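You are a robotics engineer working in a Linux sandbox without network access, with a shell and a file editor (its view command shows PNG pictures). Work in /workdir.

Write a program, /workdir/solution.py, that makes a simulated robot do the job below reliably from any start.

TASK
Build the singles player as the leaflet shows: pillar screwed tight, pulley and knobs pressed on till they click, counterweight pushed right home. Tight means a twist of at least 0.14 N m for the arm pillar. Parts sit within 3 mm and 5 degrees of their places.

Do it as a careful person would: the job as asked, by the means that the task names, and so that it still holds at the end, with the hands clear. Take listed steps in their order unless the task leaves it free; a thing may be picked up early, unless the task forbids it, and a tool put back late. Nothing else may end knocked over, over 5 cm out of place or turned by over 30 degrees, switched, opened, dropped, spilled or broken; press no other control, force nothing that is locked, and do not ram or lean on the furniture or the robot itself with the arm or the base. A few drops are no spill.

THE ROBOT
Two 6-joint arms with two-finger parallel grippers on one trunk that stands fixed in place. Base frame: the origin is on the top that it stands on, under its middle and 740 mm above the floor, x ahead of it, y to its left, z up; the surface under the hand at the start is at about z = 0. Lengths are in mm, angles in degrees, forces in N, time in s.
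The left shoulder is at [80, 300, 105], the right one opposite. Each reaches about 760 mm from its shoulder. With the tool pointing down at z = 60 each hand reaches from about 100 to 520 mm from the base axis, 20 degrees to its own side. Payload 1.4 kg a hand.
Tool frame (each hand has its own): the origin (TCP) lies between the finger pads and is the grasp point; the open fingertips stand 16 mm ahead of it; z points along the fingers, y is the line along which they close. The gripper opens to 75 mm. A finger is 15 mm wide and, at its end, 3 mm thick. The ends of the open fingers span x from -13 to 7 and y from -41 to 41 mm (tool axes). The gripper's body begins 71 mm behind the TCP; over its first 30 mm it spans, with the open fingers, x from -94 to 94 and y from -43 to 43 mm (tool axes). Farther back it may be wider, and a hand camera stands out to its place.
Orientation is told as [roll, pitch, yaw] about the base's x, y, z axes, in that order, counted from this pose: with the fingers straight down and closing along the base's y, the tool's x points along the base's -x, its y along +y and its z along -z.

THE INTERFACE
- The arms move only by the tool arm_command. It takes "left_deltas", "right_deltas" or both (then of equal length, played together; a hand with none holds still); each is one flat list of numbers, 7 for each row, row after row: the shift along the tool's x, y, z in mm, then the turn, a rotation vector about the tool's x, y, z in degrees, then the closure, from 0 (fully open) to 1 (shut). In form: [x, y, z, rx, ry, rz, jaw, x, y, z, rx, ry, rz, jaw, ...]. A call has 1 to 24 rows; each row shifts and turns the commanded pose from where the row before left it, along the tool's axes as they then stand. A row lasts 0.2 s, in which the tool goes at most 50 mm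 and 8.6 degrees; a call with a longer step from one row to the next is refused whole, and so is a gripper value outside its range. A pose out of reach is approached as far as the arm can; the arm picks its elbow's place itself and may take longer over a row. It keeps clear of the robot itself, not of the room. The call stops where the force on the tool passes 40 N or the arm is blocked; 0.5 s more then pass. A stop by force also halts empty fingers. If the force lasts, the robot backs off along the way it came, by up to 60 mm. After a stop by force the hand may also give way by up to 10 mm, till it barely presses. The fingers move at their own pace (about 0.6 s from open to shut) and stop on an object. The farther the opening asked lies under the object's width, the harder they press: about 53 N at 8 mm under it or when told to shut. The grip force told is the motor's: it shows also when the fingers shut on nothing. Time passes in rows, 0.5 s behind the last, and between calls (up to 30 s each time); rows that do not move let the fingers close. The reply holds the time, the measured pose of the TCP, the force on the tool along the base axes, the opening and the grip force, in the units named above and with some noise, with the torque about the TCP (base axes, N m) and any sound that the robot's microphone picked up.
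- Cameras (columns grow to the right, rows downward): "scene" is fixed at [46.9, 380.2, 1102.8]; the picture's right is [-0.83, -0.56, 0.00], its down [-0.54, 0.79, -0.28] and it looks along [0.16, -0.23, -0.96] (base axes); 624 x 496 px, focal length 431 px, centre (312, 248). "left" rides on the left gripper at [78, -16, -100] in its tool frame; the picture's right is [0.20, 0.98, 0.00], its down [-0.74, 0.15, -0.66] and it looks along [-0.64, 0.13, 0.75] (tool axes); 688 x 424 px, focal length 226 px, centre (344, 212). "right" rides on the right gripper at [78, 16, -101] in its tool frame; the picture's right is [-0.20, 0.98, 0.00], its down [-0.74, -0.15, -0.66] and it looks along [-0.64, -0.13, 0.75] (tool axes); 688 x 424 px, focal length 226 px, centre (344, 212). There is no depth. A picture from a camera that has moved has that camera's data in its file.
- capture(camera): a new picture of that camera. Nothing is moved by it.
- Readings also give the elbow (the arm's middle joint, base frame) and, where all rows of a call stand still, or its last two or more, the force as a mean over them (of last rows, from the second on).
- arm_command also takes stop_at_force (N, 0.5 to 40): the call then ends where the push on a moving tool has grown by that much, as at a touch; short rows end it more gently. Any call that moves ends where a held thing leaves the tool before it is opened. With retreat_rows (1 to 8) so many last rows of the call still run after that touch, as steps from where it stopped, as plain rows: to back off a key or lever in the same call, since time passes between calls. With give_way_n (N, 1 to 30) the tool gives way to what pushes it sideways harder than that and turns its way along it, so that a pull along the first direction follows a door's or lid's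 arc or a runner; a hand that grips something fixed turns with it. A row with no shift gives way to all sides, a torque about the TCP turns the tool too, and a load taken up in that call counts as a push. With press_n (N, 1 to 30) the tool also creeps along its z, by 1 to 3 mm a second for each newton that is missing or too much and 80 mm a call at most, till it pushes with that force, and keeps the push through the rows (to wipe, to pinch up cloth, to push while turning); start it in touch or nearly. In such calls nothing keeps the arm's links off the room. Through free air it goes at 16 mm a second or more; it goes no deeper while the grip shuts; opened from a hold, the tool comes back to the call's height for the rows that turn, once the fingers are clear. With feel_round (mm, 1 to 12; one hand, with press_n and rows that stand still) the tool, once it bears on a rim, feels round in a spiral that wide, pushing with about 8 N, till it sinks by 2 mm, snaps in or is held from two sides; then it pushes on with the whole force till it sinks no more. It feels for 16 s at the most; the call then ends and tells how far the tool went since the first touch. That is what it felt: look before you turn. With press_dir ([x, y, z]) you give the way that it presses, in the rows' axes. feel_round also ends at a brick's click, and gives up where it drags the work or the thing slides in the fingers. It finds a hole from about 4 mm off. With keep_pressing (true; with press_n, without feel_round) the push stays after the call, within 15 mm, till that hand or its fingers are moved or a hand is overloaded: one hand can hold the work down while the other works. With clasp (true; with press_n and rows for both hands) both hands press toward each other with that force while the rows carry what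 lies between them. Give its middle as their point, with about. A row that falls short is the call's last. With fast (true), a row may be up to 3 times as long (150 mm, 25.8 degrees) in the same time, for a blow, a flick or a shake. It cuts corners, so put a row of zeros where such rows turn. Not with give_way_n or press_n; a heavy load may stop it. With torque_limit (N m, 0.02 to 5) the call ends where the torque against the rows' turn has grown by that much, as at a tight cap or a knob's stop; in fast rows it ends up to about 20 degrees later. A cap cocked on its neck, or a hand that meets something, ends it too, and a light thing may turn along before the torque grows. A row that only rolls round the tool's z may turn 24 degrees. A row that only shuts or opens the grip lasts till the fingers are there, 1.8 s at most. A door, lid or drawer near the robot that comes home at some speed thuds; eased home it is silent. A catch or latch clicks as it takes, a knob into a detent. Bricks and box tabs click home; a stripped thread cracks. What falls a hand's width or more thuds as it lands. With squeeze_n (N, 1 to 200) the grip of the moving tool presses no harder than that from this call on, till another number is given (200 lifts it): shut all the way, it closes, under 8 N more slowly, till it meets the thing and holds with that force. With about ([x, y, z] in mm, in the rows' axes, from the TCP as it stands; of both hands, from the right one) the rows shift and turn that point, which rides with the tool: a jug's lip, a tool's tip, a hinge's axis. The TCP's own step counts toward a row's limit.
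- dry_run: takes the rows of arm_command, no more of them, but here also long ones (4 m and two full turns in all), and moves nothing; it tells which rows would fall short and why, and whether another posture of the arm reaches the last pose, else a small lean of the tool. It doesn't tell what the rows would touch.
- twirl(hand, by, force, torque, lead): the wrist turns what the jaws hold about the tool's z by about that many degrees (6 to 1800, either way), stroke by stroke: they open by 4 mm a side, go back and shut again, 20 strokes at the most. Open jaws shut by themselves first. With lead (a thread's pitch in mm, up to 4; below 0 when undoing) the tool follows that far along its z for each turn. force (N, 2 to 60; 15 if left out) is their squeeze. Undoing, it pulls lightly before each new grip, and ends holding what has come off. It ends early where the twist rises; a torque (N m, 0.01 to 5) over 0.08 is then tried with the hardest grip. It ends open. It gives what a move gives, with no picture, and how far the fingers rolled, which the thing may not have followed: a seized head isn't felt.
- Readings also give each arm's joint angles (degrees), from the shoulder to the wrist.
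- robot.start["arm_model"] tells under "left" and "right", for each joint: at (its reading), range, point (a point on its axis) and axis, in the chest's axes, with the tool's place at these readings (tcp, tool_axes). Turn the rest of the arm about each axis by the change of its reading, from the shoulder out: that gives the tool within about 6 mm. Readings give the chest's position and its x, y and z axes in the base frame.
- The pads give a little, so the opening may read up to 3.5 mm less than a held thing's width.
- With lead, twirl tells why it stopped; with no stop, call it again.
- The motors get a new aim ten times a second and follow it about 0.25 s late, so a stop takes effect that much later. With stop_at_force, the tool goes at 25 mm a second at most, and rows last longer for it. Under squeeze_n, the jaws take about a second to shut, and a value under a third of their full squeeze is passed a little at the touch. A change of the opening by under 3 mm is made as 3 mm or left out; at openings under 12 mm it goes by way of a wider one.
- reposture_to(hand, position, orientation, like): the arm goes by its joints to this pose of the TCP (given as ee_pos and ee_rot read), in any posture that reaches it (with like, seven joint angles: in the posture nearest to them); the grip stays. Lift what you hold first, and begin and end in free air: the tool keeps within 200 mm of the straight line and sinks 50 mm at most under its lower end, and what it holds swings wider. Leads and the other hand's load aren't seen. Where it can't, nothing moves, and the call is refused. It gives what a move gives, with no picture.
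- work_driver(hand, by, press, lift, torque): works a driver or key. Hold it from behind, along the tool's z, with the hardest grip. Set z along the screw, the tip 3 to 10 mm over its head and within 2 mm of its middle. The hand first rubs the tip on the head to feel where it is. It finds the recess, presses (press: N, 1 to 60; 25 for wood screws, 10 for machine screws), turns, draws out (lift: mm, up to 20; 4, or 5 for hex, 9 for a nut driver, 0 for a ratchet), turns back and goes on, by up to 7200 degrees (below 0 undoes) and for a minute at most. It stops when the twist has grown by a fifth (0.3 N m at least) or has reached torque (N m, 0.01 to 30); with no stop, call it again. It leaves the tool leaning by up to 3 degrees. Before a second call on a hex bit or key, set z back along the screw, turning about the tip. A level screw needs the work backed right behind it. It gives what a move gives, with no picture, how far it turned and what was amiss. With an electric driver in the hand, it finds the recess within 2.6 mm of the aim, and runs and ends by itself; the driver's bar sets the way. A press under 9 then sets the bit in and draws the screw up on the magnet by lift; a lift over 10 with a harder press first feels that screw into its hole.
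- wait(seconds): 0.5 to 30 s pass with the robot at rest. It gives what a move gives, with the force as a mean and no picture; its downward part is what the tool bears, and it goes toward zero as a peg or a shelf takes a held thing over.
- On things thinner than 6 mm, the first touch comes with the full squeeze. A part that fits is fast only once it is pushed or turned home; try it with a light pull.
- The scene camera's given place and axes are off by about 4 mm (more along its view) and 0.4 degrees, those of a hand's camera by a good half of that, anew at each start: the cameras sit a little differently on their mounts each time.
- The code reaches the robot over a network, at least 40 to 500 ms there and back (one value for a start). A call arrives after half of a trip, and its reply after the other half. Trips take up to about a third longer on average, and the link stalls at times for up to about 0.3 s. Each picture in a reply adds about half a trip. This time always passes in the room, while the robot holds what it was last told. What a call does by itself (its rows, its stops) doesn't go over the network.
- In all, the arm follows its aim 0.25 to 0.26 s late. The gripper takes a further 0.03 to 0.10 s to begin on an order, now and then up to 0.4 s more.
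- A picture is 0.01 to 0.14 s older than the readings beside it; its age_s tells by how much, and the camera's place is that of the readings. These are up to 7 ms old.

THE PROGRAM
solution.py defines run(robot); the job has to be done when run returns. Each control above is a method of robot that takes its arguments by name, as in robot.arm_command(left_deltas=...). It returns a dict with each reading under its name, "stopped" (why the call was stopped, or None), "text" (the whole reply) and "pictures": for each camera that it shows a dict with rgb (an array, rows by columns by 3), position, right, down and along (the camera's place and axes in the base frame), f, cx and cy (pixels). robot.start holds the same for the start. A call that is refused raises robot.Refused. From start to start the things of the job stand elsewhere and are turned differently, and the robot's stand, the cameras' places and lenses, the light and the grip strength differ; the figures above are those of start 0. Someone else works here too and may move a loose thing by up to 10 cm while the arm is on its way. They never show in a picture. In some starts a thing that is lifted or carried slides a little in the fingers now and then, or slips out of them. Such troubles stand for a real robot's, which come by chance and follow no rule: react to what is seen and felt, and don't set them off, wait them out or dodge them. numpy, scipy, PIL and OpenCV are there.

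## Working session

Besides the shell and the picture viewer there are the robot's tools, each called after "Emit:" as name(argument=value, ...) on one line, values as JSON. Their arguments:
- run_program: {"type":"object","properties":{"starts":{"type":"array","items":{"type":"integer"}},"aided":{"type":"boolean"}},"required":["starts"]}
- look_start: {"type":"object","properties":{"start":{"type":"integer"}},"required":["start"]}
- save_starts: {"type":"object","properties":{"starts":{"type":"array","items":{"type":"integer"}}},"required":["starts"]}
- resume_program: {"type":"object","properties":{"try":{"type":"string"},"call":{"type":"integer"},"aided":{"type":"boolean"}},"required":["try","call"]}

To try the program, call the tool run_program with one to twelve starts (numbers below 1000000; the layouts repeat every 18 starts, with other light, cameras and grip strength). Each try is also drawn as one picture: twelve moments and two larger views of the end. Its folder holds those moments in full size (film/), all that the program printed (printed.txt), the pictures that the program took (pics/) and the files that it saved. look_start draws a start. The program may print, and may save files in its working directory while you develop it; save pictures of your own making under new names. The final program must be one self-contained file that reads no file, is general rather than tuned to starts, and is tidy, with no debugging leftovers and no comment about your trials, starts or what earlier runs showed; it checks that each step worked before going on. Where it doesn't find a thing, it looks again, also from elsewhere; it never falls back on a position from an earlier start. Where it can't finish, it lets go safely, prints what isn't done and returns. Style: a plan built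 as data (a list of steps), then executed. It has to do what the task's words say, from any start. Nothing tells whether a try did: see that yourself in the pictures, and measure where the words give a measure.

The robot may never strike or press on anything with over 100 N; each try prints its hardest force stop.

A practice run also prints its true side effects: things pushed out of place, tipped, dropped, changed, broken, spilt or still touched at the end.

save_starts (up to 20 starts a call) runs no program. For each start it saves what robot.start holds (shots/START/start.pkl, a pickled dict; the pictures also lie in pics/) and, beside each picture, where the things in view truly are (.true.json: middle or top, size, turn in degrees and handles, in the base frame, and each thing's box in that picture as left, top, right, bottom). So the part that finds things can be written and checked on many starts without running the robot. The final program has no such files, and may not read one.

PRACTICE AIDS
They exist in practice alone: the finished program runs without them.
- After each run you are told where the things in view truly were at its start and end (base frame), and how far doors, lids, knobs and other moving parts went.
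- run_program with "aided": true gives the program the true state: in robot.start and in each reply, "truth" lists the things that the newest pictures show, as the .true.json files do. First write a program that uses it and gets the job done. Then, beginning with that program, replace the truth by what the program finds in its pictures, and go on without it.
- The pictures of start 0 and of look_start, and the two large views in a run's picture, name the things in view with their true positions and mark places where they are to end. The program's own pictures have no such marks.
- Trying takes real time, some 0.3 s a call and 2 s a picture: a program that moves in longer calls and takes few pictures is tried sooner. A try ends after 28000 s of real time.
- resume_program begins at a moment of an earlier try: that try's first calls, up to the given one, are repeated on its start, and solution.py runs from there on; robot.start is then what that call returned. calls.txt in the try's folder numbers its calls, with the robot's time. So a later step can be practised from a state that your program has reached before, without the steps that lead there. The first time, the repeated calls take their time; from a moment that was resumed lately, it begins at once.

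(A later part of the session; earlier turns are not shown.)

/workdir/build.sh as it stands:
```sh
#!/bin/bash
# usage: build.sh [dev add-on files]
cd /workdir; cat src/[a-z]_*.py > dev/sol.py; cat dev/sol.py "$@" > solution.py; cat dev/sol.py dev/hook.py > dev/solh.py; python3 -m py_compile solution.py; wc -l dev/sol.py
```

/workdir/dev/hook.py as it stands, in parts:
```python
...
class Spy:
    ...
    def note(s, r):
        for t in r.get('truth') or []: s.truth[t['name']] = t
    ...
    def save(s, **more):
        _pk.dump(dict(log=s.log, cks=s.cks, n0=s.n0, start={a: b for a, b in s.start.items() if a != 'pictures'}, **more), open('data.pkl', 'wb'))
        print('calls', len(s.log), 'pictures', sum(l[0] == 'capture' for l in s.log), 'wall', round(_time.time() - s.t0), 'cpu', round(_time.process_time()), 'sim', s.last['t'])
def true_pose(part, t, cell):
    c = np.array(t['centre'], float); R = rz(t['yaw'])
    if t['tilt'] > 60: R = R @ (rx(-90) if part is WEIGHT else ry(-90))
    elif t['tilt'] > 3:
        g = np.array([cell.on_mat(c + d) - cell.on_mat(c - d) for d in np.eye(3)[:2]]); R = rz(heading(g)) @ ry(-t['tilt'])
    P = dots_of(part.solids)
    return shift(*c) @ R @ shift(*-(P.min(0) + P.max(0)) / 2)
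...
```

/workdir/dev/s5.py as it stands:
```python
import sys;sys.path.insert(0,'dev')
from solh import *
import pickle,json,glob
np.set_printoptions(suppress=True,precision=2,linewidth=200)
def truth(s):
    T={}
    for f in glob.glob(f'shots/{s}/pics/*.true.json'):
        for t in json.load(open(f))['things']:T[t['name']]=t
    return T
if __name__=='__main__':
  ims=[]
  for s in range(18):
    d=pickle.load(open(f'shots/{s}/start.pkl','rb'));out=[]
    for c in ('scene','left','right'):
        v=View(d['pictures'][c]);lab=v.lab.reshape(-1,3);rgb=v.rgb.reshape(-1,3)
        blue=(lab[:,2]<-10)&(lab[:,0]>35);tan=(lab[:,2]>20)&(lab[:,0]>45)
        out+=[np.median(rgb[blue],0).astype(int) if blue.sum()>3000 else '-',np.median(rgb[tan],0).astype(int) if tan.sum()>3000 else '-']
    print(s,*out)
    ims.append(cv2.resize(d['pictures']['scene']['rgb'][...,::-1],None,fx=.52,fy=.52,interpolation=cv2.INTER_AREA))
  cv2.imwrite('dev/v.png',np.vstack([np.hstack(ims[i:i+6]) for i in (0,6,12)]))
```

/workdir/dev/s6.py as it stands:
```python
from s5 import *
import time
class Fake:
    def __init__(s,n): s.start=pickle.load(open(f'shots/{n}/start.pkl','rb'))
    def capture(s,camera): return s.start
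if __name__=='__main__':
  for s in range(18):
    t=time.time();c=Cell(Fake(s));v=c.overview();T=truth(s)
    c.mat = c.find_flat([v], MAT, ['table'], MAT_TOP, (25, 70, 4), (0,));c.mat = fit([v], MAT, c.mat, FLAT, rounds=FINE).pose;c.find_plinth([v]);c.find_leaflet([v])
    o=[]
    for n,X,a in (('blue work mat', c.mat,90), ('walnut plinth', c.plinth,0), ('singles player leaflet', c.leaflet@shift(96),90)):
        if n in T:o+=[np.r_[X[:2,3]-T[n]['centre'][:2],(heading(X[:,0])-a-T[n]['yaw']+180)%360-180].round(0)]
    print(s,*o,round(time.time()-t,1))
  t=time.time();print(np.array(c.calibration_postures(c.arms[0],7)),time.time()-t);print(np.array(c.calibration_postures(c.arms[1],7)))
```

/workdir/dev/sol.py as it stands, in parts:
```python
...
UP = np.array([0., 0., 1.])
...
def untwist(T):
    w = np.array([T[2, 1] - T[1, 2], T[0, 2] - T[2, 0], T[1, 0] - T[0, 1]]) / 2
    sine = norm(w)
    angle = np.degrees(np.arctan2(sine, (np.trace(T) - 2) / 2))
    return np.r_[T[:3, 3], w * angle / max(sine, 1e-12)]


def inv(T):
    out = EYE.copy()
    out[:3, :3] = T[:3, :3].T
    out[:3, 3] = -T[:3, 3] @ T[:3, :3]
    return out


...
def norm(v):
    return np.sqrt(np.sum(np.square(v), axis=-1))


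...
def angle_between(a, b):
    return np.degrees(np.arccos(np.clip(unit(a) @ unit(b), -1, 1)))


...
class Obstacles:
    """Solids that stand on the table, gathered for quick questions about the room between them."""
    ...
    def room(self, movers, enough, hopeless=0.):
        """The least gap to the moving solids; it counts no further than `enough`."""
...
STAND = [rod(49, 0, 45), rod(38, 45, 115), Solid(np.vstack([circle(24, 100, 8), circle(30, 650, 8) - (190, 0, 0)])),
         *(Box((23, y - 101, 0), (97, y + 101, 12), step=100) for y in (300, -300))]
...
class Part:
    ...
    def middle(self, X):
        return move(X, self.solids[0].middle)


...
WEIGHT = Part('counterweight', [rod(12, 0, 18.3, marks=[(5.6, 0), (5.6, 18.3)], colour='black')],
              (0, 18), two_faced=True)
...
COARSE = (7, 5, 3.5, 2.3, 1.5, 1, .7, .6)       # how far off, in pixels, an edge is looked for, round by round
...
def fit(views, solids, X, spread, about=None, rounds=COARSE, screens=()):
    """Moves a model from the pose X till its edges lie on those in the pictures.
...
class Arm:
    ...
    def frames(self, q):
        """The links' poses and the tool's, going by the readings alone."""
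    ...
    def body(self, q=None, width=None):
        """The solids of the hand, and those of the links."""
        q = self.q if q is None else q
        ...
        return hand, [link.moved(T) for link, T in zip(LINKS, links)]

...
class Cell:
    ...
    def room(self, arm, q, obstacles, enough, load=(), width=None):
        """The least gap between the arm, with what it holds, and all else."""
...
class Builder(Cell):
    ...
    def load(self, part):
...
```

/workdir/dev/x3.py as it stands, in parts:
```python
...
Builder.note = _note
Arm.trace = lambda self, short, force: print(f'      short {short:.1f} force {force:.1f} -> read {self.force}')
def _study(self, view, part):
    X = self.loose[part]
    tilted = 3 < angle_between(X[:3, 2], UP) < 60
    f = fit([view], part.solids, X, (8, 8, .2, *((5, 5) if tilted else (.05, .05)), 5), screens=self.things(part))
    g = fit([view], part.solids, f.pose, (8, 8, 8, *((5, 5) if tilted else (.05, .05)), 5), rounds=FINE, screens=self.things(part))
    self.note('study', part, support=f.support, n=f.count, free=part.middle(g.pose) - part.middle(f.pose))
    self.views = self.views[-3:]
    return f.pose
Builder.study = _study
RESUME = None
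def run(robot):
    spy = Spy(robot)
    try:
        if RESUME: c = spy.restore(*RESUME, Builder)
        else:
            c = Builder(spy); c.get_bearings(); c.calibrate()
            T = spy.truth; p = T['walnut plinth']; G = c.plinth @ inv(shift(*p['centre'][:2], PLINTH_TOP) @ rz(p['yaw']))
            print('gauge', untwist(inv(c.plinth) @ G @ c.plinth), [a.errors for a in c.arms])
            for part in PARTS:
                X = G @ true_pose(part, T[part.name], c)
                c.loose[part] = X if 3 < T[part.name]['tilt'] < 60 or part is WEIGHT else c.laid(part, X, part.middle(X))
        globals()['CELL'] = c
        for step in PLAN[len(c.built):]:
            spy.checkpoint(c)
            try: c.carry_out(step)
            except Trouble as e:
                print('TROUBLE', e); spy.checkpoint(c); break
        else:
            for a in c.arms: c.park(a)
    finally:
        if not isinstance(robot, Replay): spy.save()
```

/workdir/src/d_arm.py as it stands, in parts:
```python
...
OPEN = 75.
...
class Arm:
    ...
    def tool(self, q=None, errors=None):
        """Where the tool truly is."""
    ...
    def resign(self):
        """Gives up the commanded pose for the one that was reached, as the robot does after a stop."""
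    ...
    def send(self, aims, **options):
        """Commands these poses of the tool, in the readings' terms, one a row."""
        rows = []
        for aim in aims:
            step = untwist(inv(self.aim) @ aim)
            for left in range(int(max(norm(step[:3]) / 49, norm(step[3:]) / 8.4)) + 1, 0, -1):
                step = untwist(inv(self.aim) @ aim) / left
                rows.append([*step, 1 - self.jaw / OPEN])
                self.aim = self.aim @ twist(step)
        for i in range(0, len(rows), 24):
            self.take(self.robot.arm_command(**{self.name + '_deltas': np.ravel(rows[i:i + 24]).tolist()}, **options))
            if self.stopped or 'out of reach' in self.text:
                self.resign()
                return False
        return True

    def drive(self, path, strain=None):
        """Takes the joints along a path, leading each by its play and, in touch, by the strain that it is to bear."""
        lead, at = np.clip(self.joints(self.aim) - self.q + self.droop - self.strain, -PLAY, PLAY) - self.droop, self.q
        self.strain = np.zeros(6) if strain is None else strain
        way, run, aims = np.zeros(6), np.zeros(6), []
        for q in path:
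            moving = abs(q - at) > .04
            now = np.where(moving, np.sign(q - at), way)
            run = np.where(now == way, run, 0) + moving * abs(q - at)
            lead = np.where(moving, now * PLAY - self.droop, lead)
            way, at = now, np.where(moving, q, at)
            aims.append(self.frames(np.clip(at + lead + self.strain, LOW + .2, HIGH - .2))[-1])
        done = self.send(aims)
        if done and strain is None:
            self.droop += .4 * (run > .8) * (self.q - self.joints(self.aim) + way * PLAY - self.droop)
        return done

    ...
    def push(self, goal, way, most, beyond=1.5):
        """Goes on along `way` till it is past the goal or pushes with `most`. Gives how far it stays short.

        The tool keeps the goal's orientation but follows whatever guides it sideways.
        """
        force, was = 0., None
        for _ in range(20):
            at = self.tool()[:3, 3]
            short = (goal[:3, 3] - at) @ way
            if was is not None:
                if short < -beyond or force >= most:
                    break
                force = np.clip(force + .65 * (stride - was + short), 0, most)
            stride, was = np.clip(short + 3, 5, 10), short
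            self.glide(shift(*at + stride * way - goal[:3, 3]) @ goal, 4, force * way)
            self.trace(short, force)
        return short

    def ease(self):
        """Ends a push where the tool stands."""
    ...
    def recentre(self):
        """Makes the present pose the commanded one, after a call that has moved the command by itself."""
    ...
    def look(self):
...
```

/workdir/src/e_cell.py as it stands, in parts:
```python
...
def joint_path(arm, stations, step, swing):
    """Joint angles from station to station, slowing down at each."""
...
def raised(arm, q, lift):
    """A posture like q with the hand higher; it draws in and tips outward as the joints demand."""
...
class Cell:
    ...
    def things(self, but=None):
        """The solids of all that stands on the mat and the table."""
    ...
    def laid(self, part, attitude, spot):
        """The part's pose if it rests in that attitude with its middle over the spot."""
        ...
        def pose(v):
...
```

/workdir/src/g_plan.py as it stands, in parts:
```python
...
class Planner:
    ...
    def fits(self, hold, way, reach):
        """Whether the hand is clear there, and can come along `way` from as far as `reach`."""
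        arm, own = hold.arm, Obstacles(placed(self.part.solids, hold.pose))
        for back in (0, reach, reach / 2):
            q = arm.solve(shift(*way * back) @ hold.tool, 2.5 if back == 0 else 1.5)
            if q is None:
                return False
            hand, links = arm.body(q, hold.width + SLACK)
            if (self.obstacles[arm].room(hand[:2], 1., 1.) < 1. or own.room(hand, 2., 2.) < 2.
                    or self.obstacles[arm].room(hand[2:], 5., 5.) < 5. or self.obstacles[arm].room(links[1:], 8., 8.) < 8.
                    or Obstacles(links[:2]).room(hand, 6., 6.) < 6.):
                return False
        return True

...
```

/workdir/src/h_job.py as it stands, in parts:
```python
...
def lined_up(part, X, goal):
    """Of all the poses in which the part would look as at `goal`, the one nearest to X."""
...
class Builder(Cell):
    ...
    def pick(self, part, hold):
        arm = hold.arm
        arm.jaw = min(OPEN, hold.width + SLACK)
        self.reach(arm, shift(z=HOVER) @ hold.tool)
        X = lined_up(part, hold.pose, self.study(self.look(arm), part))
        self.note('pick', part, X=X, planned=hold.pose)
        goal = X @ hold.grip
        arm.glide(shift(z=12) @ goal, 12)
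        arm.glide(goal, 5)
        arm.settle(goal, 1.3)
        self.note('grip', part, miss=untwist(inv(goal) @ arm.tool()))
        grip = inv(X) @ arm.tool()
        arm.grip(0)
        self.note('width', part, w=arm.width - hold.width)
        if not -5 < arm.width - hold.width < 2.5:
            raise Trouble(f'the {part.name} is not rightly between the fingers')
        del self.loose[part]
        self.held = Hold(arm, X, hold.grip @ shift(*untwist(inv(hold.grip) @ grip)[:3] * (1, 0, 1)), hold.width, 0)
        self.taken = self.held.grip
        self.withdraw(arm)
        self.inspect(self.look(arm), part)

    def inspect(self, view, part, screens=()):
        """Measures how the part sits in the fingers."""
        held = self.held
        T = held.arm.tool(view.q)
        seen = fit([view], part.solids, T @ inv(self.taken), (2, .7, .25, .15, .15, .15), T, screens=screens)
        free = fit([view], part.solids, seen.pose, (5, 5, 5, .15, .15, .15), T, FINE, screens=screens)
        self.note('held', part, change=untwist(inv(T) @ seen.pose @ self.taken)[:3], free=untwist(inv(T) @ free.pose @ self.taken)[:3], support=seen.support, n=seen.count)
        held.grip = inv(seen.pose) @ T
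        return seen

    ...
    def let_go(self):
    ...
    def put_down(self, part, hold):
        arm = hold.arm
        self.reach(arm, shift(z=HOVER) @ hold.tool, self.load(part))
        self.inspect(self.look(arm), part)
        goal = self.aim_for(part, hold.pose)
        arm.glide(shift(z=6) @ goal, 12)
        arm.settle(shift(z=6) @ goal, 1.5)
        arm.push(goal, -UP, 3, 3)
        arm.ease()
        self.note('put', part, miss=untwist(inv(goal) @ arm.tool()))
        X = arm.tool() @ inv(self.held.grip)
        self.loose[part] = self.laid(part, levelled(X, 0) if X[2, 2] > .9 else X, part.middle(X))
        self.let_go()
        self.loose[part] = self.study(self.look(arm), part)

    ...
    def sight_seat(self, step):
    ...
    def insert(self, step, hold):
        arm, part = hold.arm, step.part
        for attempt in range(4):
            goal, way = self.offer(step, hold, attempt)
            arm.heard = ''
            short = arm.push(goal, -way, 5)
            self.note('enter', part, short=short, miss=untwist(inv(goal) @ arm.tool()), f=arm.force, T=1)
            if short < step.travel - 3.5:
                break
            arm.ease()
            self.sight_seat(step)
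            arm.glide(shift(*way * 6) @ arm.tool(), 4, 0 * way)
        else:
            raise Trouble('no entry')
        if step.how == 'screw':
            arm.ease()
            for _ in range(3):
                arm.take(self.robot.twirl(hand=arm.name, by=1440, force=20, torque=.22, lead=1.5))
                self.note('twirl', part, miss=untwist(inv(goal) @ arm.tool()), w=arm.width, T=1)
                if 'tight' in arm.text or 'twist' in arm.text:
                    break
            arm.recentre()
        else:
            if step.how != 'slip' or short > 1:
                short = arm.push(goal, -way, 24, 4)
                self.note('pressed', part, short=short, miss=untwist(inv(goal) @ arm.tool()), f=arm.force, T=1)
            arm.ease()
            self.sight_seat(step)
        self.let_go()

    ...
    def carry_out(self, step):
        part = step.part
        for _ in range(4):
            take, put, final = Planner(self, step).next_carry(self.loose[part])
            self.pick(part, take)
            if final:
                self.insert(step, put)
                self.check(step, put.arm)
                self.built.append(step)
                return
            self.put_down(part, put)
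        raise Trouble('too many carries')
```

```bash
cd /workdir; cat > dev/k2.py <<'EOF'
from s6 import *
c=Cell(Fake(0));arm=c.arms[0]
out=pickle.load(open('runs/013_start2/data.pkl','rb'))['out']
import collections
print(collections.Counter(re.sub(r'[\d.]+','#',o[4])[:200] for o in out).most_common(4))
def bad(o): return bool(re.search(rf"row {o[3]}\b[^;)]*(body|itself|meet)",o[4]))
for name,sl,k in (('own',out[:300],1),('mast',out[300:],2)):
    print(name)
    for lo in range(-12,35,4):
        s=[o for o in sl if lo<=o[k]<lo+4];print(lo,len(s),sum(bad(o) for o in s),sum('body' in o[4] for o in s),end=' | ')
    print()
for o in out[:300]:
    if 'body' in o[4] and o[1]>8:
        hand,links=arm.body(o[0],75)
        print(o[0].round(),round(o[1]),[[round(Obstacles([l]).room([h],100,-50)) for h in hand] for l in links[:2]],o[3],o[4][-110:])
EOF
python3 dev/k2.py | head -40
```

```text
[('every row is in reach', 244), ("left hand would fall short: row #, # (row #: the arm would meet the robot's body; short by # mm and # degrees; no clear posture reaches the last pose from here)", 27), ("left hand would fall short: row # (row #: the arm would meet the robot's body; short by # mm and # degrees; no clear posture reaches the last pose from here)", 22), ("left hand would fall short: row # (row #: the arm would meet the robot's body; short by # mm and # degrees; no clear posture reaches the last pose from here; it does with the tool turned by [-#, #, #]", 15)]
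own
-12 29 11 25 | -8 25 14 23 | -4 20 8 16 | 0 25 9 20 | 4 36 10 24 | 8 26 4 12 | 12 18 6 8 | 16 30 3 7 | 20 17 1 2 | 24 32 4 7 | 28 24 4 4 | 32 18 1 1 | 
mast
-12 9 2 7 | -8 10 3 3 | -4 13 3 5 | 0 4 1 2 | 4 12 1 1 | 8 11 0 2 | 12 4 0 0 | 16 16 2 3 | 20 11 1 1 | 24 9 1 1 | 28 16 0 0 | 32 5 1 1 | 
[ 29. -48. 159.  31. 110.  23.] 13 [[56, 100, 40, 24, 13], [100, 100, 68, 39, 56]] 8 reaches the last pose from here; it does with the tool turned by [0.0, 15.0, 0.0] degrees about the base axes)
[ 11.  -6. 155.  55. 126. -54.] 12 [[100, 12, 24, 36, 50], [70, 41, 19, 26, 27]] 8 uld meet the robot's body; short by 22.0 mm and 1.0 degrees; another posture of the arm reaches the last pose)
[ 70. -30. 145.  62.  93.  48.] 10 [[10, 91, 14, 28, 48], [39, 87, 24, 40, 30]] 9 uld meet the robot's body; short by 11.0 mm and 0.0 degrees; no clear posture reaches the last pose from here)
[ 76. -31. 155.  24.  93.   4.] 17 [[100, 100, 72, 58, 17], [100, 100, 95, 81, 64]] 9 eaches the last pose from here; it does with the tool turned by [7.0, 12.0, -6.0] degrees about the base axes)
[-37. -33. 146.  64. 107.  78.] 14 [[14, 100, 26, 38, 65], [37, 100, 30, 41, 56]] 7 aches the last pose from here; it does with the tool turned by [-14.0, -6.0, 0.0] degrees about the base axes)
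[ 13. -30. 148.  66.  78.  71.] 9 [[9, 100, 21, 33, 61], [29, 85, 18, 33, 49]] 8 ould meet the robot's body; short by 6.0 mm and 0.0 degrees; no clear posture reaches the last pose from here)
[-34. -13. 153.  53. 110. -57.] 13 [[100, 13, 26, 38, 49], [92, 46, 28, 34, 27]] 7 uld meet the robot's body; short by 49.0 mm and 0.0 degrees; no clear posture reaches the last pose from here)
[-49.  21. 128.  72. 108. -19.] 11 [[95, 27, 46, 100, 31], [81, 53, 58, 71, 11]] 5 ches the last pose from here; it does with the tool turned by [-20.0, -8.0, 21.0] degrees about the base axes)
[ 70. -33. 156.  59. 130. -86.] 11 [[98, 11, 11, 23, 59], [80, 40, 21, 27, 54]] 10 uld meet the robot's body; short by 45.0 mm and 0.0 degrees; another posture of the arm reaches the last pose)
[-84. -35. 150.  60.  68. 105.] 17 [[17, 100, 20, 32, 67], [44, 100, 34, 38, 79]] 8 ches the last pose from here; it does with the tool turned by [-8.0, -12.0, -4.0] degrees about the base axes)
[-130.  -11.  138.   68.   83.   24.] 14 [[18, 65, 29, 50, 27], [32, 63, 34, 49, 14]] 6 aches the last pose from here; it does with the tool turned by [-13.0, 6.0, -4.0] degrees about the base axes)
[-117.  -21.  136.   70.   87.   35.] 25 [[25, 83, 27, 43, 43], [30, 73, 36, 49, 28]] 6 ches the last pose from here; it does with the tool turned by [-14.0, -4.0, -1.0] degrees about the base axes)
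[ 55. -28. 140.  68.  86.  82.] 31 [[32, 100, 45, 57, 87], [31, 100, 38, 63, 81]] 8 aches the last pose from here; it does with the tool turned by [10.0, 28.0, -1.0] degrees about the base axes)
[  49.  -32.  149.   64.   90. -100.] 10 [[100, 10, 23, 35, 79], [100, 43, 27, 34, 60]] 9 reaches the last pose from here; it does with the tool turned by [13.0, 8.0, 0.0] degrees about the base axes)
[160. -10. 155.  48. 125. -68.] 27 [[100, 27, 39, 51, 70], [87, 55, 33, 37, 44]] 12 eaches the last pose from here; it does with the tool turned by [7.0, -10.0, 9.0] degrees about the base axes)
[ 28.  -6. 138.  53.  91. -10.] 10 [[89, 89, 87, 100, 11], [94, 78, 80, 100, 10]] 7 eaches the last pose from here; it does with the tool turned by [-12.0, 9.0, 1.0] degrees about the base axes)
[ 60. -29. 145.  65.  66. -92.] 24 [[100, 24, 36, 48, 64], [100, 36, 37, 48, 53]] 9 uld meet the robot's body; short by 17.0 mm and 0.0 degrees; no clear posture reaches the last pose from here)
[ 37. -37. 155.  49.  64. -61.] 13 [[97, 13, 14, 21, 26], [100, 62, 45, 33, 50]] 8 eaches the last pose from here; it does with the tool turned by [3.0, 13.0, -7.0] degrees about the base axes)
[-79. -26. 148.  58.  89.  91.] 32 [[32, 100, 45, 57, 80], [50, 100, 41, 52, 80]] 8 eaches the last pose from here; it does with the tool turned by [-9.0, 12.0, 0.0] degrees about the base axes)
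[-51. -24. 148.  57.  92. -69.] 26 [[100, 26, 39, 51, 68], [100, 45, 36, 44, 42]] 7 uld meet the robot's body; short by 32.0 mm and 0.0 degrees; no clear posture reaches the last pose from here)
[ 62. -17. 138.  69.  79.  50.] 21 [[21, 100, 32, 44, 76], [23, 81, 31, 46, 52]] 8 aches the last pose from here; it does with the tool turned by [28.0, -6.0, -8.0] degrees about the base axes)
[-102.  -20.  137.   64.   88.   48.] 29 [[29, 100, 34, 49, 75], [36, 93, 42, 54, 47]] 7 ches the last pose from here; it does with the tool turned by [-26.0, 15.0, -1.0] degrees about the base axes)
[-81. -24. 150.  44. 104.  53.] 30 [[30, 100, 34, 44, 73], [73, 100, 52, 52, 54]] 7 ches the last pose from here; it does with the tool turned by [-11.0, -11.0, 0.0] degrees about the base axes)
[-82. -38. 149.  35.  70. -27.] 12 [[100, 66, 50, 51, 12], [100, 84, 56, 65, 50]] 6 ould meet the robot's body; short by 6.0 mm and 0.0 degrees; another posture of the arm reaches the last pose)
[ 65.  -5. 138.  63.  80.  30.] 27 [[27, 91, 33, 51, 52], [41, 79, 42, 56, 28]] 9 uld meet the robot's body; short by 24.0 mm and 1.0 degrees; no clear posture reaches the last pose from here)
[-17.  -1. 144.  65. 114. -37.] 8 [[100, 8, 19, 35, 35], [63, 29, 21, 38, 14]] 6 uld meet the robot's body; short by 43.0 mm and 3.0 degrees; no clear posture reaches the last pose from here)
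[ 53.  20. 133.  66.  74.  19.] 18 [[18, 85, 40, 65, 50], [56, 83, 57, 73, 22]] 7 uld meet the robot's body; short by 26.0 mm and 1.0 degrees; another posture of the arm reaches the last pose)
[ 83. -11. 146.  55.  81.  41.] 17 [[17, 100, 23, 39, 61], [51, 83, 34, 48, 31]] 9 uld meet the robot's body; short by 42.0 mm and 0.0 degrees; no clear posture reaches the last pose from here)
[ 73. -29. 141.  65.  92.  35.] 18 [[23, 71, 23, 38, 31], [27, 67, 29, 45, 18]] 9 aches the last pose from here; it does with the tool turned by [23.0, -19.0, 2.0] degrees about the base axes)
[ 73.  -2. 142.  61.  74.  37.] 19 [[19, 100, 26, 43, 67], [37, 77, 35, 51, 36]] 9 uld meet the robot's body; short by 34.0 mm and 0.0 degrees; no clear posture reaches the last pose from here)
[ 64. -15. 145.  63. 117. -64.] 28 [[100, 37, 49, 61, 77], [87, 28, 29, 52, 51]] 9 reaches the last pose from here; it does with the tool turned by [9.0, 10.0, 7.0] degrees about the base axes)
[-114.    5.  141.   65.   69.   31.] 15 [[15, 100, 23, 42, 64], [29, 67, 31, 48, 32]] 6 ould meet the robot's body; short by 4.0 mm and 0.0 degrees; no clear posture reaches the last pose from here)
[ 99. -23. 140.  72. 104. -54.] 11 [[100, 11, 23, 35, 46], [69, 12, 16, 32, 33]] 9 reaches the last pose from here; it does with the tool turned by [13.0, 6.0, 4.0] degrees about the base axes)
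[-75. -11. 147.  57.  78.  41.] 12 [[12, 100, 18, 34, 59], [49, 79, 28, 44, 30]] 6 ches the last pose from here; it does with the tool turned by [-13.0, 25.0, -9.0] degrees about the base axes)
[-104.  -27.  145.   64.   97.  112.] 19 [[19, 100, 31, 43, 74], [38, 96, 26, 43, 83]] 9 uld meet the robot's body; short by 25.0 mm and 0.0 degrees; no clear posture reaches the last pose from here)Exception ignored on flushing sys.stdout:
BrokenPipeError: [Errno 32] Broken pipe
```

```bash
cd /workdir; cat > dev/k3.py <<'EOF'
from s6 import *
from scipy.optimize import minimize
c=Cell(Fake(0));arm=c.arms[0]
out=pickle.load(open('runs/013_start2/data.pkl','rb'))['out']
def label(o):
    t=o[4]
    if 'every row' in t: return 0
    rows=re.search(r'short: row ([\d, ]+)',t).group(1);rows=[int(x) for x in re.findall(r'\d+',rows)]
    if o[3] in rows and 'body' in t: return 1
    return None
S=[(o,label(o)) for o in out[:300] if label(o) is not None];y=np.array([l for _,l in S]);print(len(S),y.sum())
F=[arm.frames(o[0]) for o,_ in S];Tl=np.array([f[-1] for f in F]);Up=np.array([f[1] for f in F])
def seg(P,a,b):
    t=np.clip(((P-a)*(b-a)).sum(-1)/((b-a)**2).sum(-1),0,1);return norm(P-a-t[...,None]*(b-a))
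def model(x):
    pts=x[3:].reshape(-1,4);g=[]
    for p in pts:
        for s in ((1,-1) if p[1] else (1,)):
            P=Tl[:,:3,:3]@(p[:3]*(1,s,1))+Tl[:,:3,3]
            g.append(seg(P,np.array([60,300,0.]),np.array([60,300,x[0]]))-x[1]-p[3]);g.append(seg(P,Up[:,:3,3],Up[:,:3,3]+264*Up[:,:3,2])-x[2]-p[3])
    return np.min(g,0)
def loss(x): return np.logaddexp(0,(2*y-1)*model(x)/2.5).sum()+1e-4*np.sum((x-x0)**2)
best=None
rng=np.random.default_rng(0)
for k in range(6):
    x0=np.r_[100,50,40, 0,35,-10,35, -40,30,-80,50, 78,-16,-100,40]+rng.normal(size=15)*8*(k>0)
    def model(x):
        pts=x[3:].reshape(-1,4);g=[]
        for i,p in enumerate(pts):
            for s in ((1,-1) if i<2 else (1,)):
                P=Tl[:,:3,:3]@(p[:3]*(1,s,1))+Tl[:,:3,3]
                g.append(seg(P,np.array([60,300,0.]),np.array([60,300,x[0]]))-x[1]-p[3]);g.append(seg(P,Up[:,:3,3],Up[:,:3,3]+264*Up[:,:3,2])-x[2]-p[3])
        return np.min(g,0)
    r=minimize(loss,x0,method='Powell');m=model(r.x);print(round(r.fun,1),r.x.round(),'wrong',((m<0)!=y).sum(),'worst',m[y==1].max().round(),m[y==0].min().round())
M=[(o,label(o)) for o in out[300:] if label(o) is not None]
for o,l in M:
    if l and o[2]>0: print(o[0].round(),round(o[2]),arm.frames(o[0])[-1][:3,3].round(),o[4][22:130])
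EOF
python3 dev/k3.py
```

```text
299 148
99.3 [  43.   68.   27.    8.   45.  -15.   23.  -71.   38.  -37.   42.   77.  -26. -145.   48.] wrong 35 worst 31.0 -14.0
101.4 [  41.   59.   20.   -1.   34.  -19.   45.  -72.   40.  -44.   49.   80.  -24. -128.   48.] wrong 34 worst 31.0 -16.0
97.9 [  41.   68.   26.    8.   46.  -13.   23.  -69.   14.  -38.   64.   80.  -26. -137.   45.] wrong 34 worst 31.0 -13.0
108.8 [ 54.  70.   3.  17.  57.  -7.   4. -45.  -0. -68.  80.  87. -19. -91.  26.] wrong 39 worst 31.0 -14.0
98.9 [  43.   46.    4.   10.   49.  -13.   40.  -68.   23.  -41.   78.   78.  -23. -127.   66.] wrong 34 worst 31.0 -13.0
104.7 [ 37.  57. -21.  10.  47.  -6.  31. -70.  24. -35.  66.  95. -19. -81.  40.] wrong 32 worst 32.0 -14.0
[ 81.  -8. 139.  29.  63. -51.] 0 [56. 33. 18.] hort: row 8, 9 (row 8: the arm would meet the robot's body; short by 19.0 mm and 0.0 degrees; no clear postu
[101. -10. 141.  57. 103. -57.] 17 [106. 148.  27.] hort: row 10 (row 10: the arm would meet the robot's body; short by 12.0 mm and 0.0 degrees; no clear postur
[134.  -7. 124.  69. 104. -64.] 20 [-12. 109.  86.] hort: row 6, 7, 8, 9, 10 (row 6: the arm would meet the robot's body; short by 4.0 mm and 1.0 degrees; anoth
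[ 52.  -5. 149.  47.  62.  68.] 33 [ 51. 125.  10.] hort: row 9 (row 9: the arm would meet the robot's body; short by 16.0 mm and 0.0 degrees; no clear posture 
[ 80.  22. 111.  73.  87.   5.] 7 [ 83. 109.  30.] hort: row 8 (row 8: the arm would meet the robot's body; short by 10.0 mm and 1.0 degrees; no clear posture 
[127.  11. 134.  62. 120. -44.] 11 [ 65. 123.  33.] hort: row 6, 7, 8, 9, 10 (row 6: the arm would meet the robot's body; short by 9.0 mm and 5.0 degrees; anoth
[111. -21. 148.  48. 112.  78.] 26 [ 23. 136.   7.] hort: row 11 (row 11: the arm would meet the robot's body; short by 14.0 mm and 0.0 degrees; no clear postur
[101.  -9. 144.  54. 108. -63.] 19 [120. 145.  22.] hort: row 10 (row 10: the arm would meet the robot's body; short by 12.0 mm and 0.0 degrees; no clear postur
[111.  -4. 128.  73. 116. -55.] 8 [103. 120.  90.] hort: row 7, 8, 9 (row 7: the arm would meet the robot's body; short by 19.0 mm and 8.0 degrees; no clear po
[ 90. -18. 146.  49.  60. -87.] 21 [ 15. 127.  10.] hort: row 10 (row 10: the arm would meet the robot's body; short by 7.0 mm and 0.0 degrees; no clear posture
[ 89. -13. 129.  59.  70. -75.] 3 [47. 80. 65.] hort: row 10 (row 10: the arm would meet the robot's body; short by 13.0 mm and 0.0 degrees; no clear postur
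```

```bash
cd /workdir; python3 - <<'EOF'
s=open('src/d_arm.py').read()
s=s.replace("""            if self.stopped or 'out of reach' in self.text:
                self.resign()
                return False
""","""            if self.stopped or 'out of reach' in self.text:
                self.resign() if self.stopped else self.recentre()
                return False
""")
s=s.replace('''    def drive(self, path''','''    def allows(self, path, last):
        """Whether the robot, which keeps well clear of itself, would go through the path's last postures."""
        picks = np.unique(np.linspace(0, len(path) - 1, 20).round().astype(int))
        aims = [self.aim, *(self.frames(path[i])[-1] for i in picks)]
        rows = [[*untwist(inv(a) @ b), 1 - self.jaw / OPEN] for a, b in zip(aims, aims[1:])]
        try:
            text = self.robot.dry_run(**{self.name + '_deltas': np.ravel(rows).tolist()})['text']
        except self.robot.Refused:
            return True
        short = re.search(r'short: row ([\\d, ]+)', text)
        return not short or picks[int(re.findall(r'\\d+', short[1])[-1]) - 1] < len(path) - last

    def cramped(self, q):
        """Whether the hand comes near the arm's own foot or the mast."""
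        hand, links = self.body(q, OPEN)
        return Obstacles(links[:2] + STAND[:3]).room(hand, 36, 36) < 36

    def drive(self, path''')
s=s.replace("stride, was = np.clip(short + 3, 5, 10), short","stride, was = np.clip(short + 3, 5, 5 if was is None else 9), short")
s=s.replace("""                if short < -beyond or force >= most:
                    break
                force = np.clip(force + .65 * (stride - was + short), 0, most)
""","""                force = max(0., force + .7 * (stride - was + short))
                if short < -beyond or force > most:
                    break
""")
open('src/d_arm.py','w').write(s)
s=open('src/e_cell.py').read()
s=s.replace("""                    return False
            return True

        def arches""","""                    return False
            return not any(arm.cramped(q) for q in path[::3]) or arm.allows(path, len(path) - 2)

        def arches""")
open('src/e_cell.py','w').write(s)
s=open('src/g_plan.py').read()
s=s.replace("""        for back in (0, reach, reach / 2):
            q = arm.solve""","""        postures = []
        for back in (0, reach, reach / 2):
            q = arm.solve""")
s=s.replace("""                return False
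        return True

    def holds""","""                return False
            postures.append(q)
        there, above, between = postures
        return not any(arm.cramped(q) for q in postures) or arm.allows(
            [*joint_path(arm, [arm.q, raised(arm, above, 120)], 150, 30), above, between, there], 3)

    def holds""")
open('src/g_plan.py','w').write(s)
s=open('src/h_job.py').read()
a=s.index("        seen = fit([view], part.solids, T @ inv(self.taken)");b=s.index("        held.grip = inv(seen.pose) @ T")
s=s[:a]+"""        seen = fit([view], part.solids, T @ inv(self.taken), (3, 1, 3, .1, .1, .1), T, screens=screens)
        free = fit([view], part.solids, seen.pose, (5, 5, 5, 2, 8, 2), T, COARSE[1:], screens=screens)
        tilt = untwist(inv(T) @ free.pose @ self.taken)[3:]
        self.note('held', part, change=untwist(inv(T) @ seen.pose @ self.taken)[:3], tilt=tilt, support=seen.support, fs=free.support)
        if norm(tilt) > 5 and free.support > seen.support + .03:
            seen = free
"""+s[b:]
s=s.replace("""            if short < step.travel - 3.5:
                break
            arm.ease()
            self.sight_seat(step)
""","""            if short > step.travel - min(8, .4 * step.travel) and attempt % 2:
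                arm.ease()
                arm.send([arm.aim] * 3, press_n=8, press_dir=(-way @ arm.tool()[:3, :3]).tolist(), feel_round=5)
                arm.recentre()
                short = arm.push(goal, -way, 4)
                self.note('felt', part, short=short, miss=untwist(inv(goal) @ arm.tool()), f=arm.force, T=1)
            if short < step.travel - min(8, .4 * step.travel):
                break
            arm.ease()
""").replace("short = arm.push(goal, -way, 5)","short = arm.push(goal, -way, 4)").replace("arm.push(goal, -way, 24, 4)","arm.push(goal, -way, 26, 5)")
s=s.replace("""            arm.ease()
            self.sight_seat(step)
        self.let_go()""","""            arm.ease()
            seat = self.sight_seat(step); self.note('SEATED', part, off=untwist(inv(seat) @ arm.tool() @ inv(self.held.grip)), T=1)
        self.let_go()""")
s=s.replace("""        X = lined_up(part, hold.pose, self.study(self.look(arm), part))
""","""        X = lined_up(part, hold.pose, self.study(self.look(arm), part))
        if norm(X[:3, 3] - hold.pose[:3, 3]) > 14:
            self.loose[part] = X
            return False
""").replace("""        self.inspect(self.look(arm), part)

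    def inspect""","""        self.inspect(self.look(arm), part)
        return True

    def inspect""").replace("""            self.pick(part, take)
""","""            if not self.pick(part, take):
                continue
""").replace("for _ in range(4):\n            take","for _ in range(6):\n            take")
open('src/h_job.py','w').write(s)
s=open('dev/x3.py').read()
a=s.index("def _study");b=s.index("Builder.study")
s=s[:a]+'''def _study(self, view, part):
    X = self.loose[part]
    tilted = 3 < angle_between(X[:3, 2], UP) < 60
    f = fit([view], part.solids, X, (8, 8, 4, *((5, 5) if tilted else (.05, .05)), 5), screens=self.things(part))
    self.note('study', part, support=f.support, n=f.count, change=part.middle(f.pose) - part.middle(X))
    self.views = self.views[-3:]
    if f.support < .45:
        t = self.robot.truth[part.name]; Y = true_pose(part, t, self); print('MOVED?', t)
        Y = Y if 3 < t['tilt'] < 60 or part is WEIGHT else self.laid(part, Y, part.middle(Y))
        if norm(part.middle(Y) - part.middle(X)) > 14: return Y
        return fit([view], part.solids, Y, (8, 8, 4, .1, .1, 5), screens=self.things(part)).pose
    return f.pose
'''+s[b:]
s=s.replace("Arm.trace = lambda self, short, force: print(f'      short {short:.1f} force {force:.1f} -> read {self.force}')","Arm.trace = lambda self, short, force: print(f'({short:.0f}|{force:.0f}|{norm(self.force):.0f})', end='')")
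s=s.replace("        if not isinstance(robot, Replay): spy.save()","        if not isinstance(robot, Replay): spy.save()\n        print('.' * 1500)")
open('dev/x3.py','w').write(s)
EOF
./build.sh dev/hook.py dev/x3.py
```

```text
1407 dev/sol.py
```

Emit:
run_program(starts=[1,2], aided=true)

```text
start 1: the program ran to its end; ended at 765 s after 506 calls; force stops 0; side effects: player arm is still touched; picture: runs/014_start1/film.png
truly, at the start (base frame, mm): walnut plinth middle [360.0, 252.0, 51.0], turned 10.0 degrees; brass bearing middle [112.0, 415.0, 5.0], turned -161.0 degrees; platter hub middle [148.0, 536.0, 10.0], turned 19.0 degrees; idler wheel middle [146.0, -56.0, 9.0], turned -134.0 degrees; spoked platter middle [393.0, 615.0, 13.0], turned 178.0 degrees; singles adapter middle [236.0, -54.0, 15.0], turned 39.0 degrees; arm rest middle [450.0, -85.0, 32.0], turned -90.0 degrees; tone arm middle [358.0, 61.0, 19.0], turned -90.0 degrees; counterweight middle [355.0, -15.0, 23.0], turned -90.0 degrees; motor pulley middle [269.0, 595.0, 16.0], turned -109.0 degrees; arm pillar middle [491.0, 22.0, 21.0], turned 170.0 degrees; speed knob middle [387.0, -129.0, 17.0], turned -100.0 degrees; volume knob middle [338.0, -107.0, 17.0], turned 48.0 degrees; blue work mat middle [355.0, 260.0, 7.0], turned -90.0 degrees; singles player leaflet middle [639.0, 277.0, 133.0], turned -90.0 degrees
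truly, at the end (base frame, mm): walnut plinth middle [360.0, 252.0, 51.0], turned 10.0 degrees; spoked platter middle [321.0, 251.0, 71.0], turned 100.0 degrees; arm rest middle [464.0, 237.0, 70.0], turned 8.0 degrees; tone arm middle [359.0, 58.0, 20.0], turned -91.0 degrees; counterweight middle [355.0, -15.0, 23.0], turned -90.0 degrees; arm pillar middle [449.0, 326.0, 79.0], turned 133.0 degrees; speed knob middle [387.0, -129.0, 17.0], turned -100.0 degrees; volume knob middle [338.0, -107.0, 17.0], turned 48.0 degrees; blue work mat middle [355.0, 260.0, 7.0], turned -90.0 degrees; singles player leaflet middle [639.0, 277.0, 133.0], turned -90.0 degrees
aw 9.0 tilt 1
[497 t750] rest held change=[-1.1 -2.7 -3. ] tilt=[ 4.5 -0.4 -1.8] support=0.32 fs=0.48  TRUE rel[-0.4 -0.9 -0.2] yaw 9.0 tilt 1
[497 t750] rest plinth change=[-0.   1.  -0.9 -0.2  0.2 -0.5] support=0.58 
[497 t750] rest SEATED off=[ 4.7 -3.3 -1.5 -0.1 -0.3 -0.1]  TRUE rel[-0.4 -0.9 -0.2] yaw 9.0 tilt 1
[500 t754] rest plinth change=[ 0.2  1.1 -0.1 -0.1 -0.2 -0.3] support=0.62 
[500 t754] rest check off=[-0.8 -0.   9.4  1.5 -0.3  0.4] support=0.59 n=238  TRUE rel[-0.4 -0.9 -0.2] yaw 8.0 tilt 0 ft [46.0, 95.0] plinth [360.0, 252.0, 51.0] 10.0
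== checkpoint 500: built 8
[502 t759] arm study support=0.58 n=408 change=[-2.3 -6.4  8.8] 
[502 t759] arm pick X=[413.6  59.3  27.8   0. ] planned=[415.9  65.7  19.    0. ]  TRUE [360.0, 59.0, 20.0] yaw -90.0 tilt 47
[505 t764] arm grip miss=[-0.7  0.4 -0.9 -0.2 -0.   0.1] 
[506 t765] arm width w=8.09 
TROUBLE the tone arm is not rightly between the fingers
== checkpoint 506: built 8
calls 506 pictures 75 wall 1721 cpu 45 sim 764.7
............................................................................................................................................................................................................................................................................................................................................................................................................................................................................................................................................................................................................................................................................................................................................................................................................................................................................................................................................................................................................................................................................................................................................................................................................................................................................................................................................................................................................................................................................................................................................................

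start 2: the program ran to its end; ended at 388 s after 309 calls; force stops 0; side effects: none; picture: runs/014_start2/film.png
truly, at the start (base frame, mm): walnut plinth middle [290.0, -190.0, 51.0], turned -90.0 degrees; brass bearing middle [64.0, 72.0, 5.0], turned -5.0 degrees; platter hub middle [40.0, -159.0, 10.0], turned 174.0 degrees; idler wheel middle [182.0, -450.0, 17.0], turned -2.0 degrees; spoked platter middle [340.0, 103.0, 13.0], turned -54.0 degrees; singles adapter middle [-28.0, -349.0, 7.0], turned 111.0 degrees; arm rest middle [400.0, -535.0, 32.0], turned -90.0 degrees; tone arm middle [308.0, -389.0, 19.0], turned -90.0 degrees; counterweight middle [305.0, -465.0, 23.0], turned -90.0 degrees; motor pulley middle [157.0, 124.0, 16.0], turned -91.0 degrees; arm pillar middle [451.0, -459.0, 21.0], turned -139.0 degrees; speed knob middle [359.0, -527.0, 17.0], turned -34.0 degrees; volume knob middle [269.0, -518.0, 17.0], turned 19.0 degrees
truly, at the end (base frame, mm): walnut plinth middle [290.0, -190.0, 51.0], turned -90.0 degrees; brass bearing middle [295.0, -152.0, 51.0], turned 16.0 degrees; platter hub middle [295.0, -152.0, 66.0], turned 135.0 degrees; idler wheel middle [326.0, -121.0, 55.0], turned 75.0 degrees; spoked platter middle [295.0, -151.0, 71.0], turned -90.0 degrees; singles adapter middle [-28.0, -349.0, 7.0], turned 111.0 degrees; arm rest middle [400.0, -535.0, 32.0], turned -90.0 degrees; tone arm middle [308.0, -389.0, 19.0], turned -90.0 degrees; counterweight middle [305.0, -465.0, 23.0], turned -90.0 degrees; motor pulley middle [344.0, -103.0, 56.0], turned -135.0 degrees; arm pillar middle [451.0, -459.0, 21.0], turned -139.0 degrees; speed knob middle [359.0, -527.0, 17.0], turned -34.0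 degrees; volume knob middle [269.0, -518.0, 17.0], turned 19.0 degrees; blue work mat middle [305.0, -190.0, 7.0], turned -90.0 degrees; singles player leaflet middle [584.0, -174.0, 133.0], turned -92.0 degrees
ort=0.64 
[295 t377] platter offer miss=[-0.2  0.4  0.3 -0.1  0.1 -0.3]  TRUE rel[-0.1  0.9 12. ] yaw -90.0 tilt 0
(12|0|2)(3|0|2)(0|2|8)[298 t380] platter enter short=-0.33 miss=[0.2 0.3 0.3 0.2 0.  0.1] f=[0.1 1.3 8.3]  TRUE rel[-0.1  0.9  0. ] yaw -90.0 tilt 0
[300 t382] platter held change=[ 0.4 -0.3 -1.9] tilt=[-0.3  0.1  0.2] support=0.59 fs=0.59  TRUE rel[-0.1  0.9  0. ] yaw -90.0 tilt 0
[300 t382] platter plinth change=[-0.1 -0.1  0.8 -0.6  0.5 -0.2] support=0.61 
[300 t382] platter SEATED off=[-0.1 -0.3 -0.4  0.1 -0.3  0.1]  TRUE rel[-0.1  0.9  0. ] yaw -90.0 tilt 0
[303 t386] platter plinth change=[ 0.2  0.2  0.2 -0.6  0.3 -0.1] support=0.64 
[303 t386] platter check off=[-0.4 -0.3 -0.2 -0.   0.   0.2] support=0.64 n=969  TRUE rel[-0.1  0.9  0. ] yaw -90.0 tilt 0 ft [66.0, 77.0] plinth [290.0, -190.0, 51.0] -90.0
== checkpoint 303: built 5
TROUBLE no hand can get at the singles adapter or at its seat
== checkpoint 309: built 5
calls 309 pictures 49 wall 784 cpu 30 sim 385.6
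............................................................................................................................................................................................................................................................................................................................................................................................................................................................................................................................................................................................................................................................................................................................................................................................................................................................................................................................................................................................................................................................................................................................................................................................................................................................................................................................................................................................................................................................................................................................................................
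```

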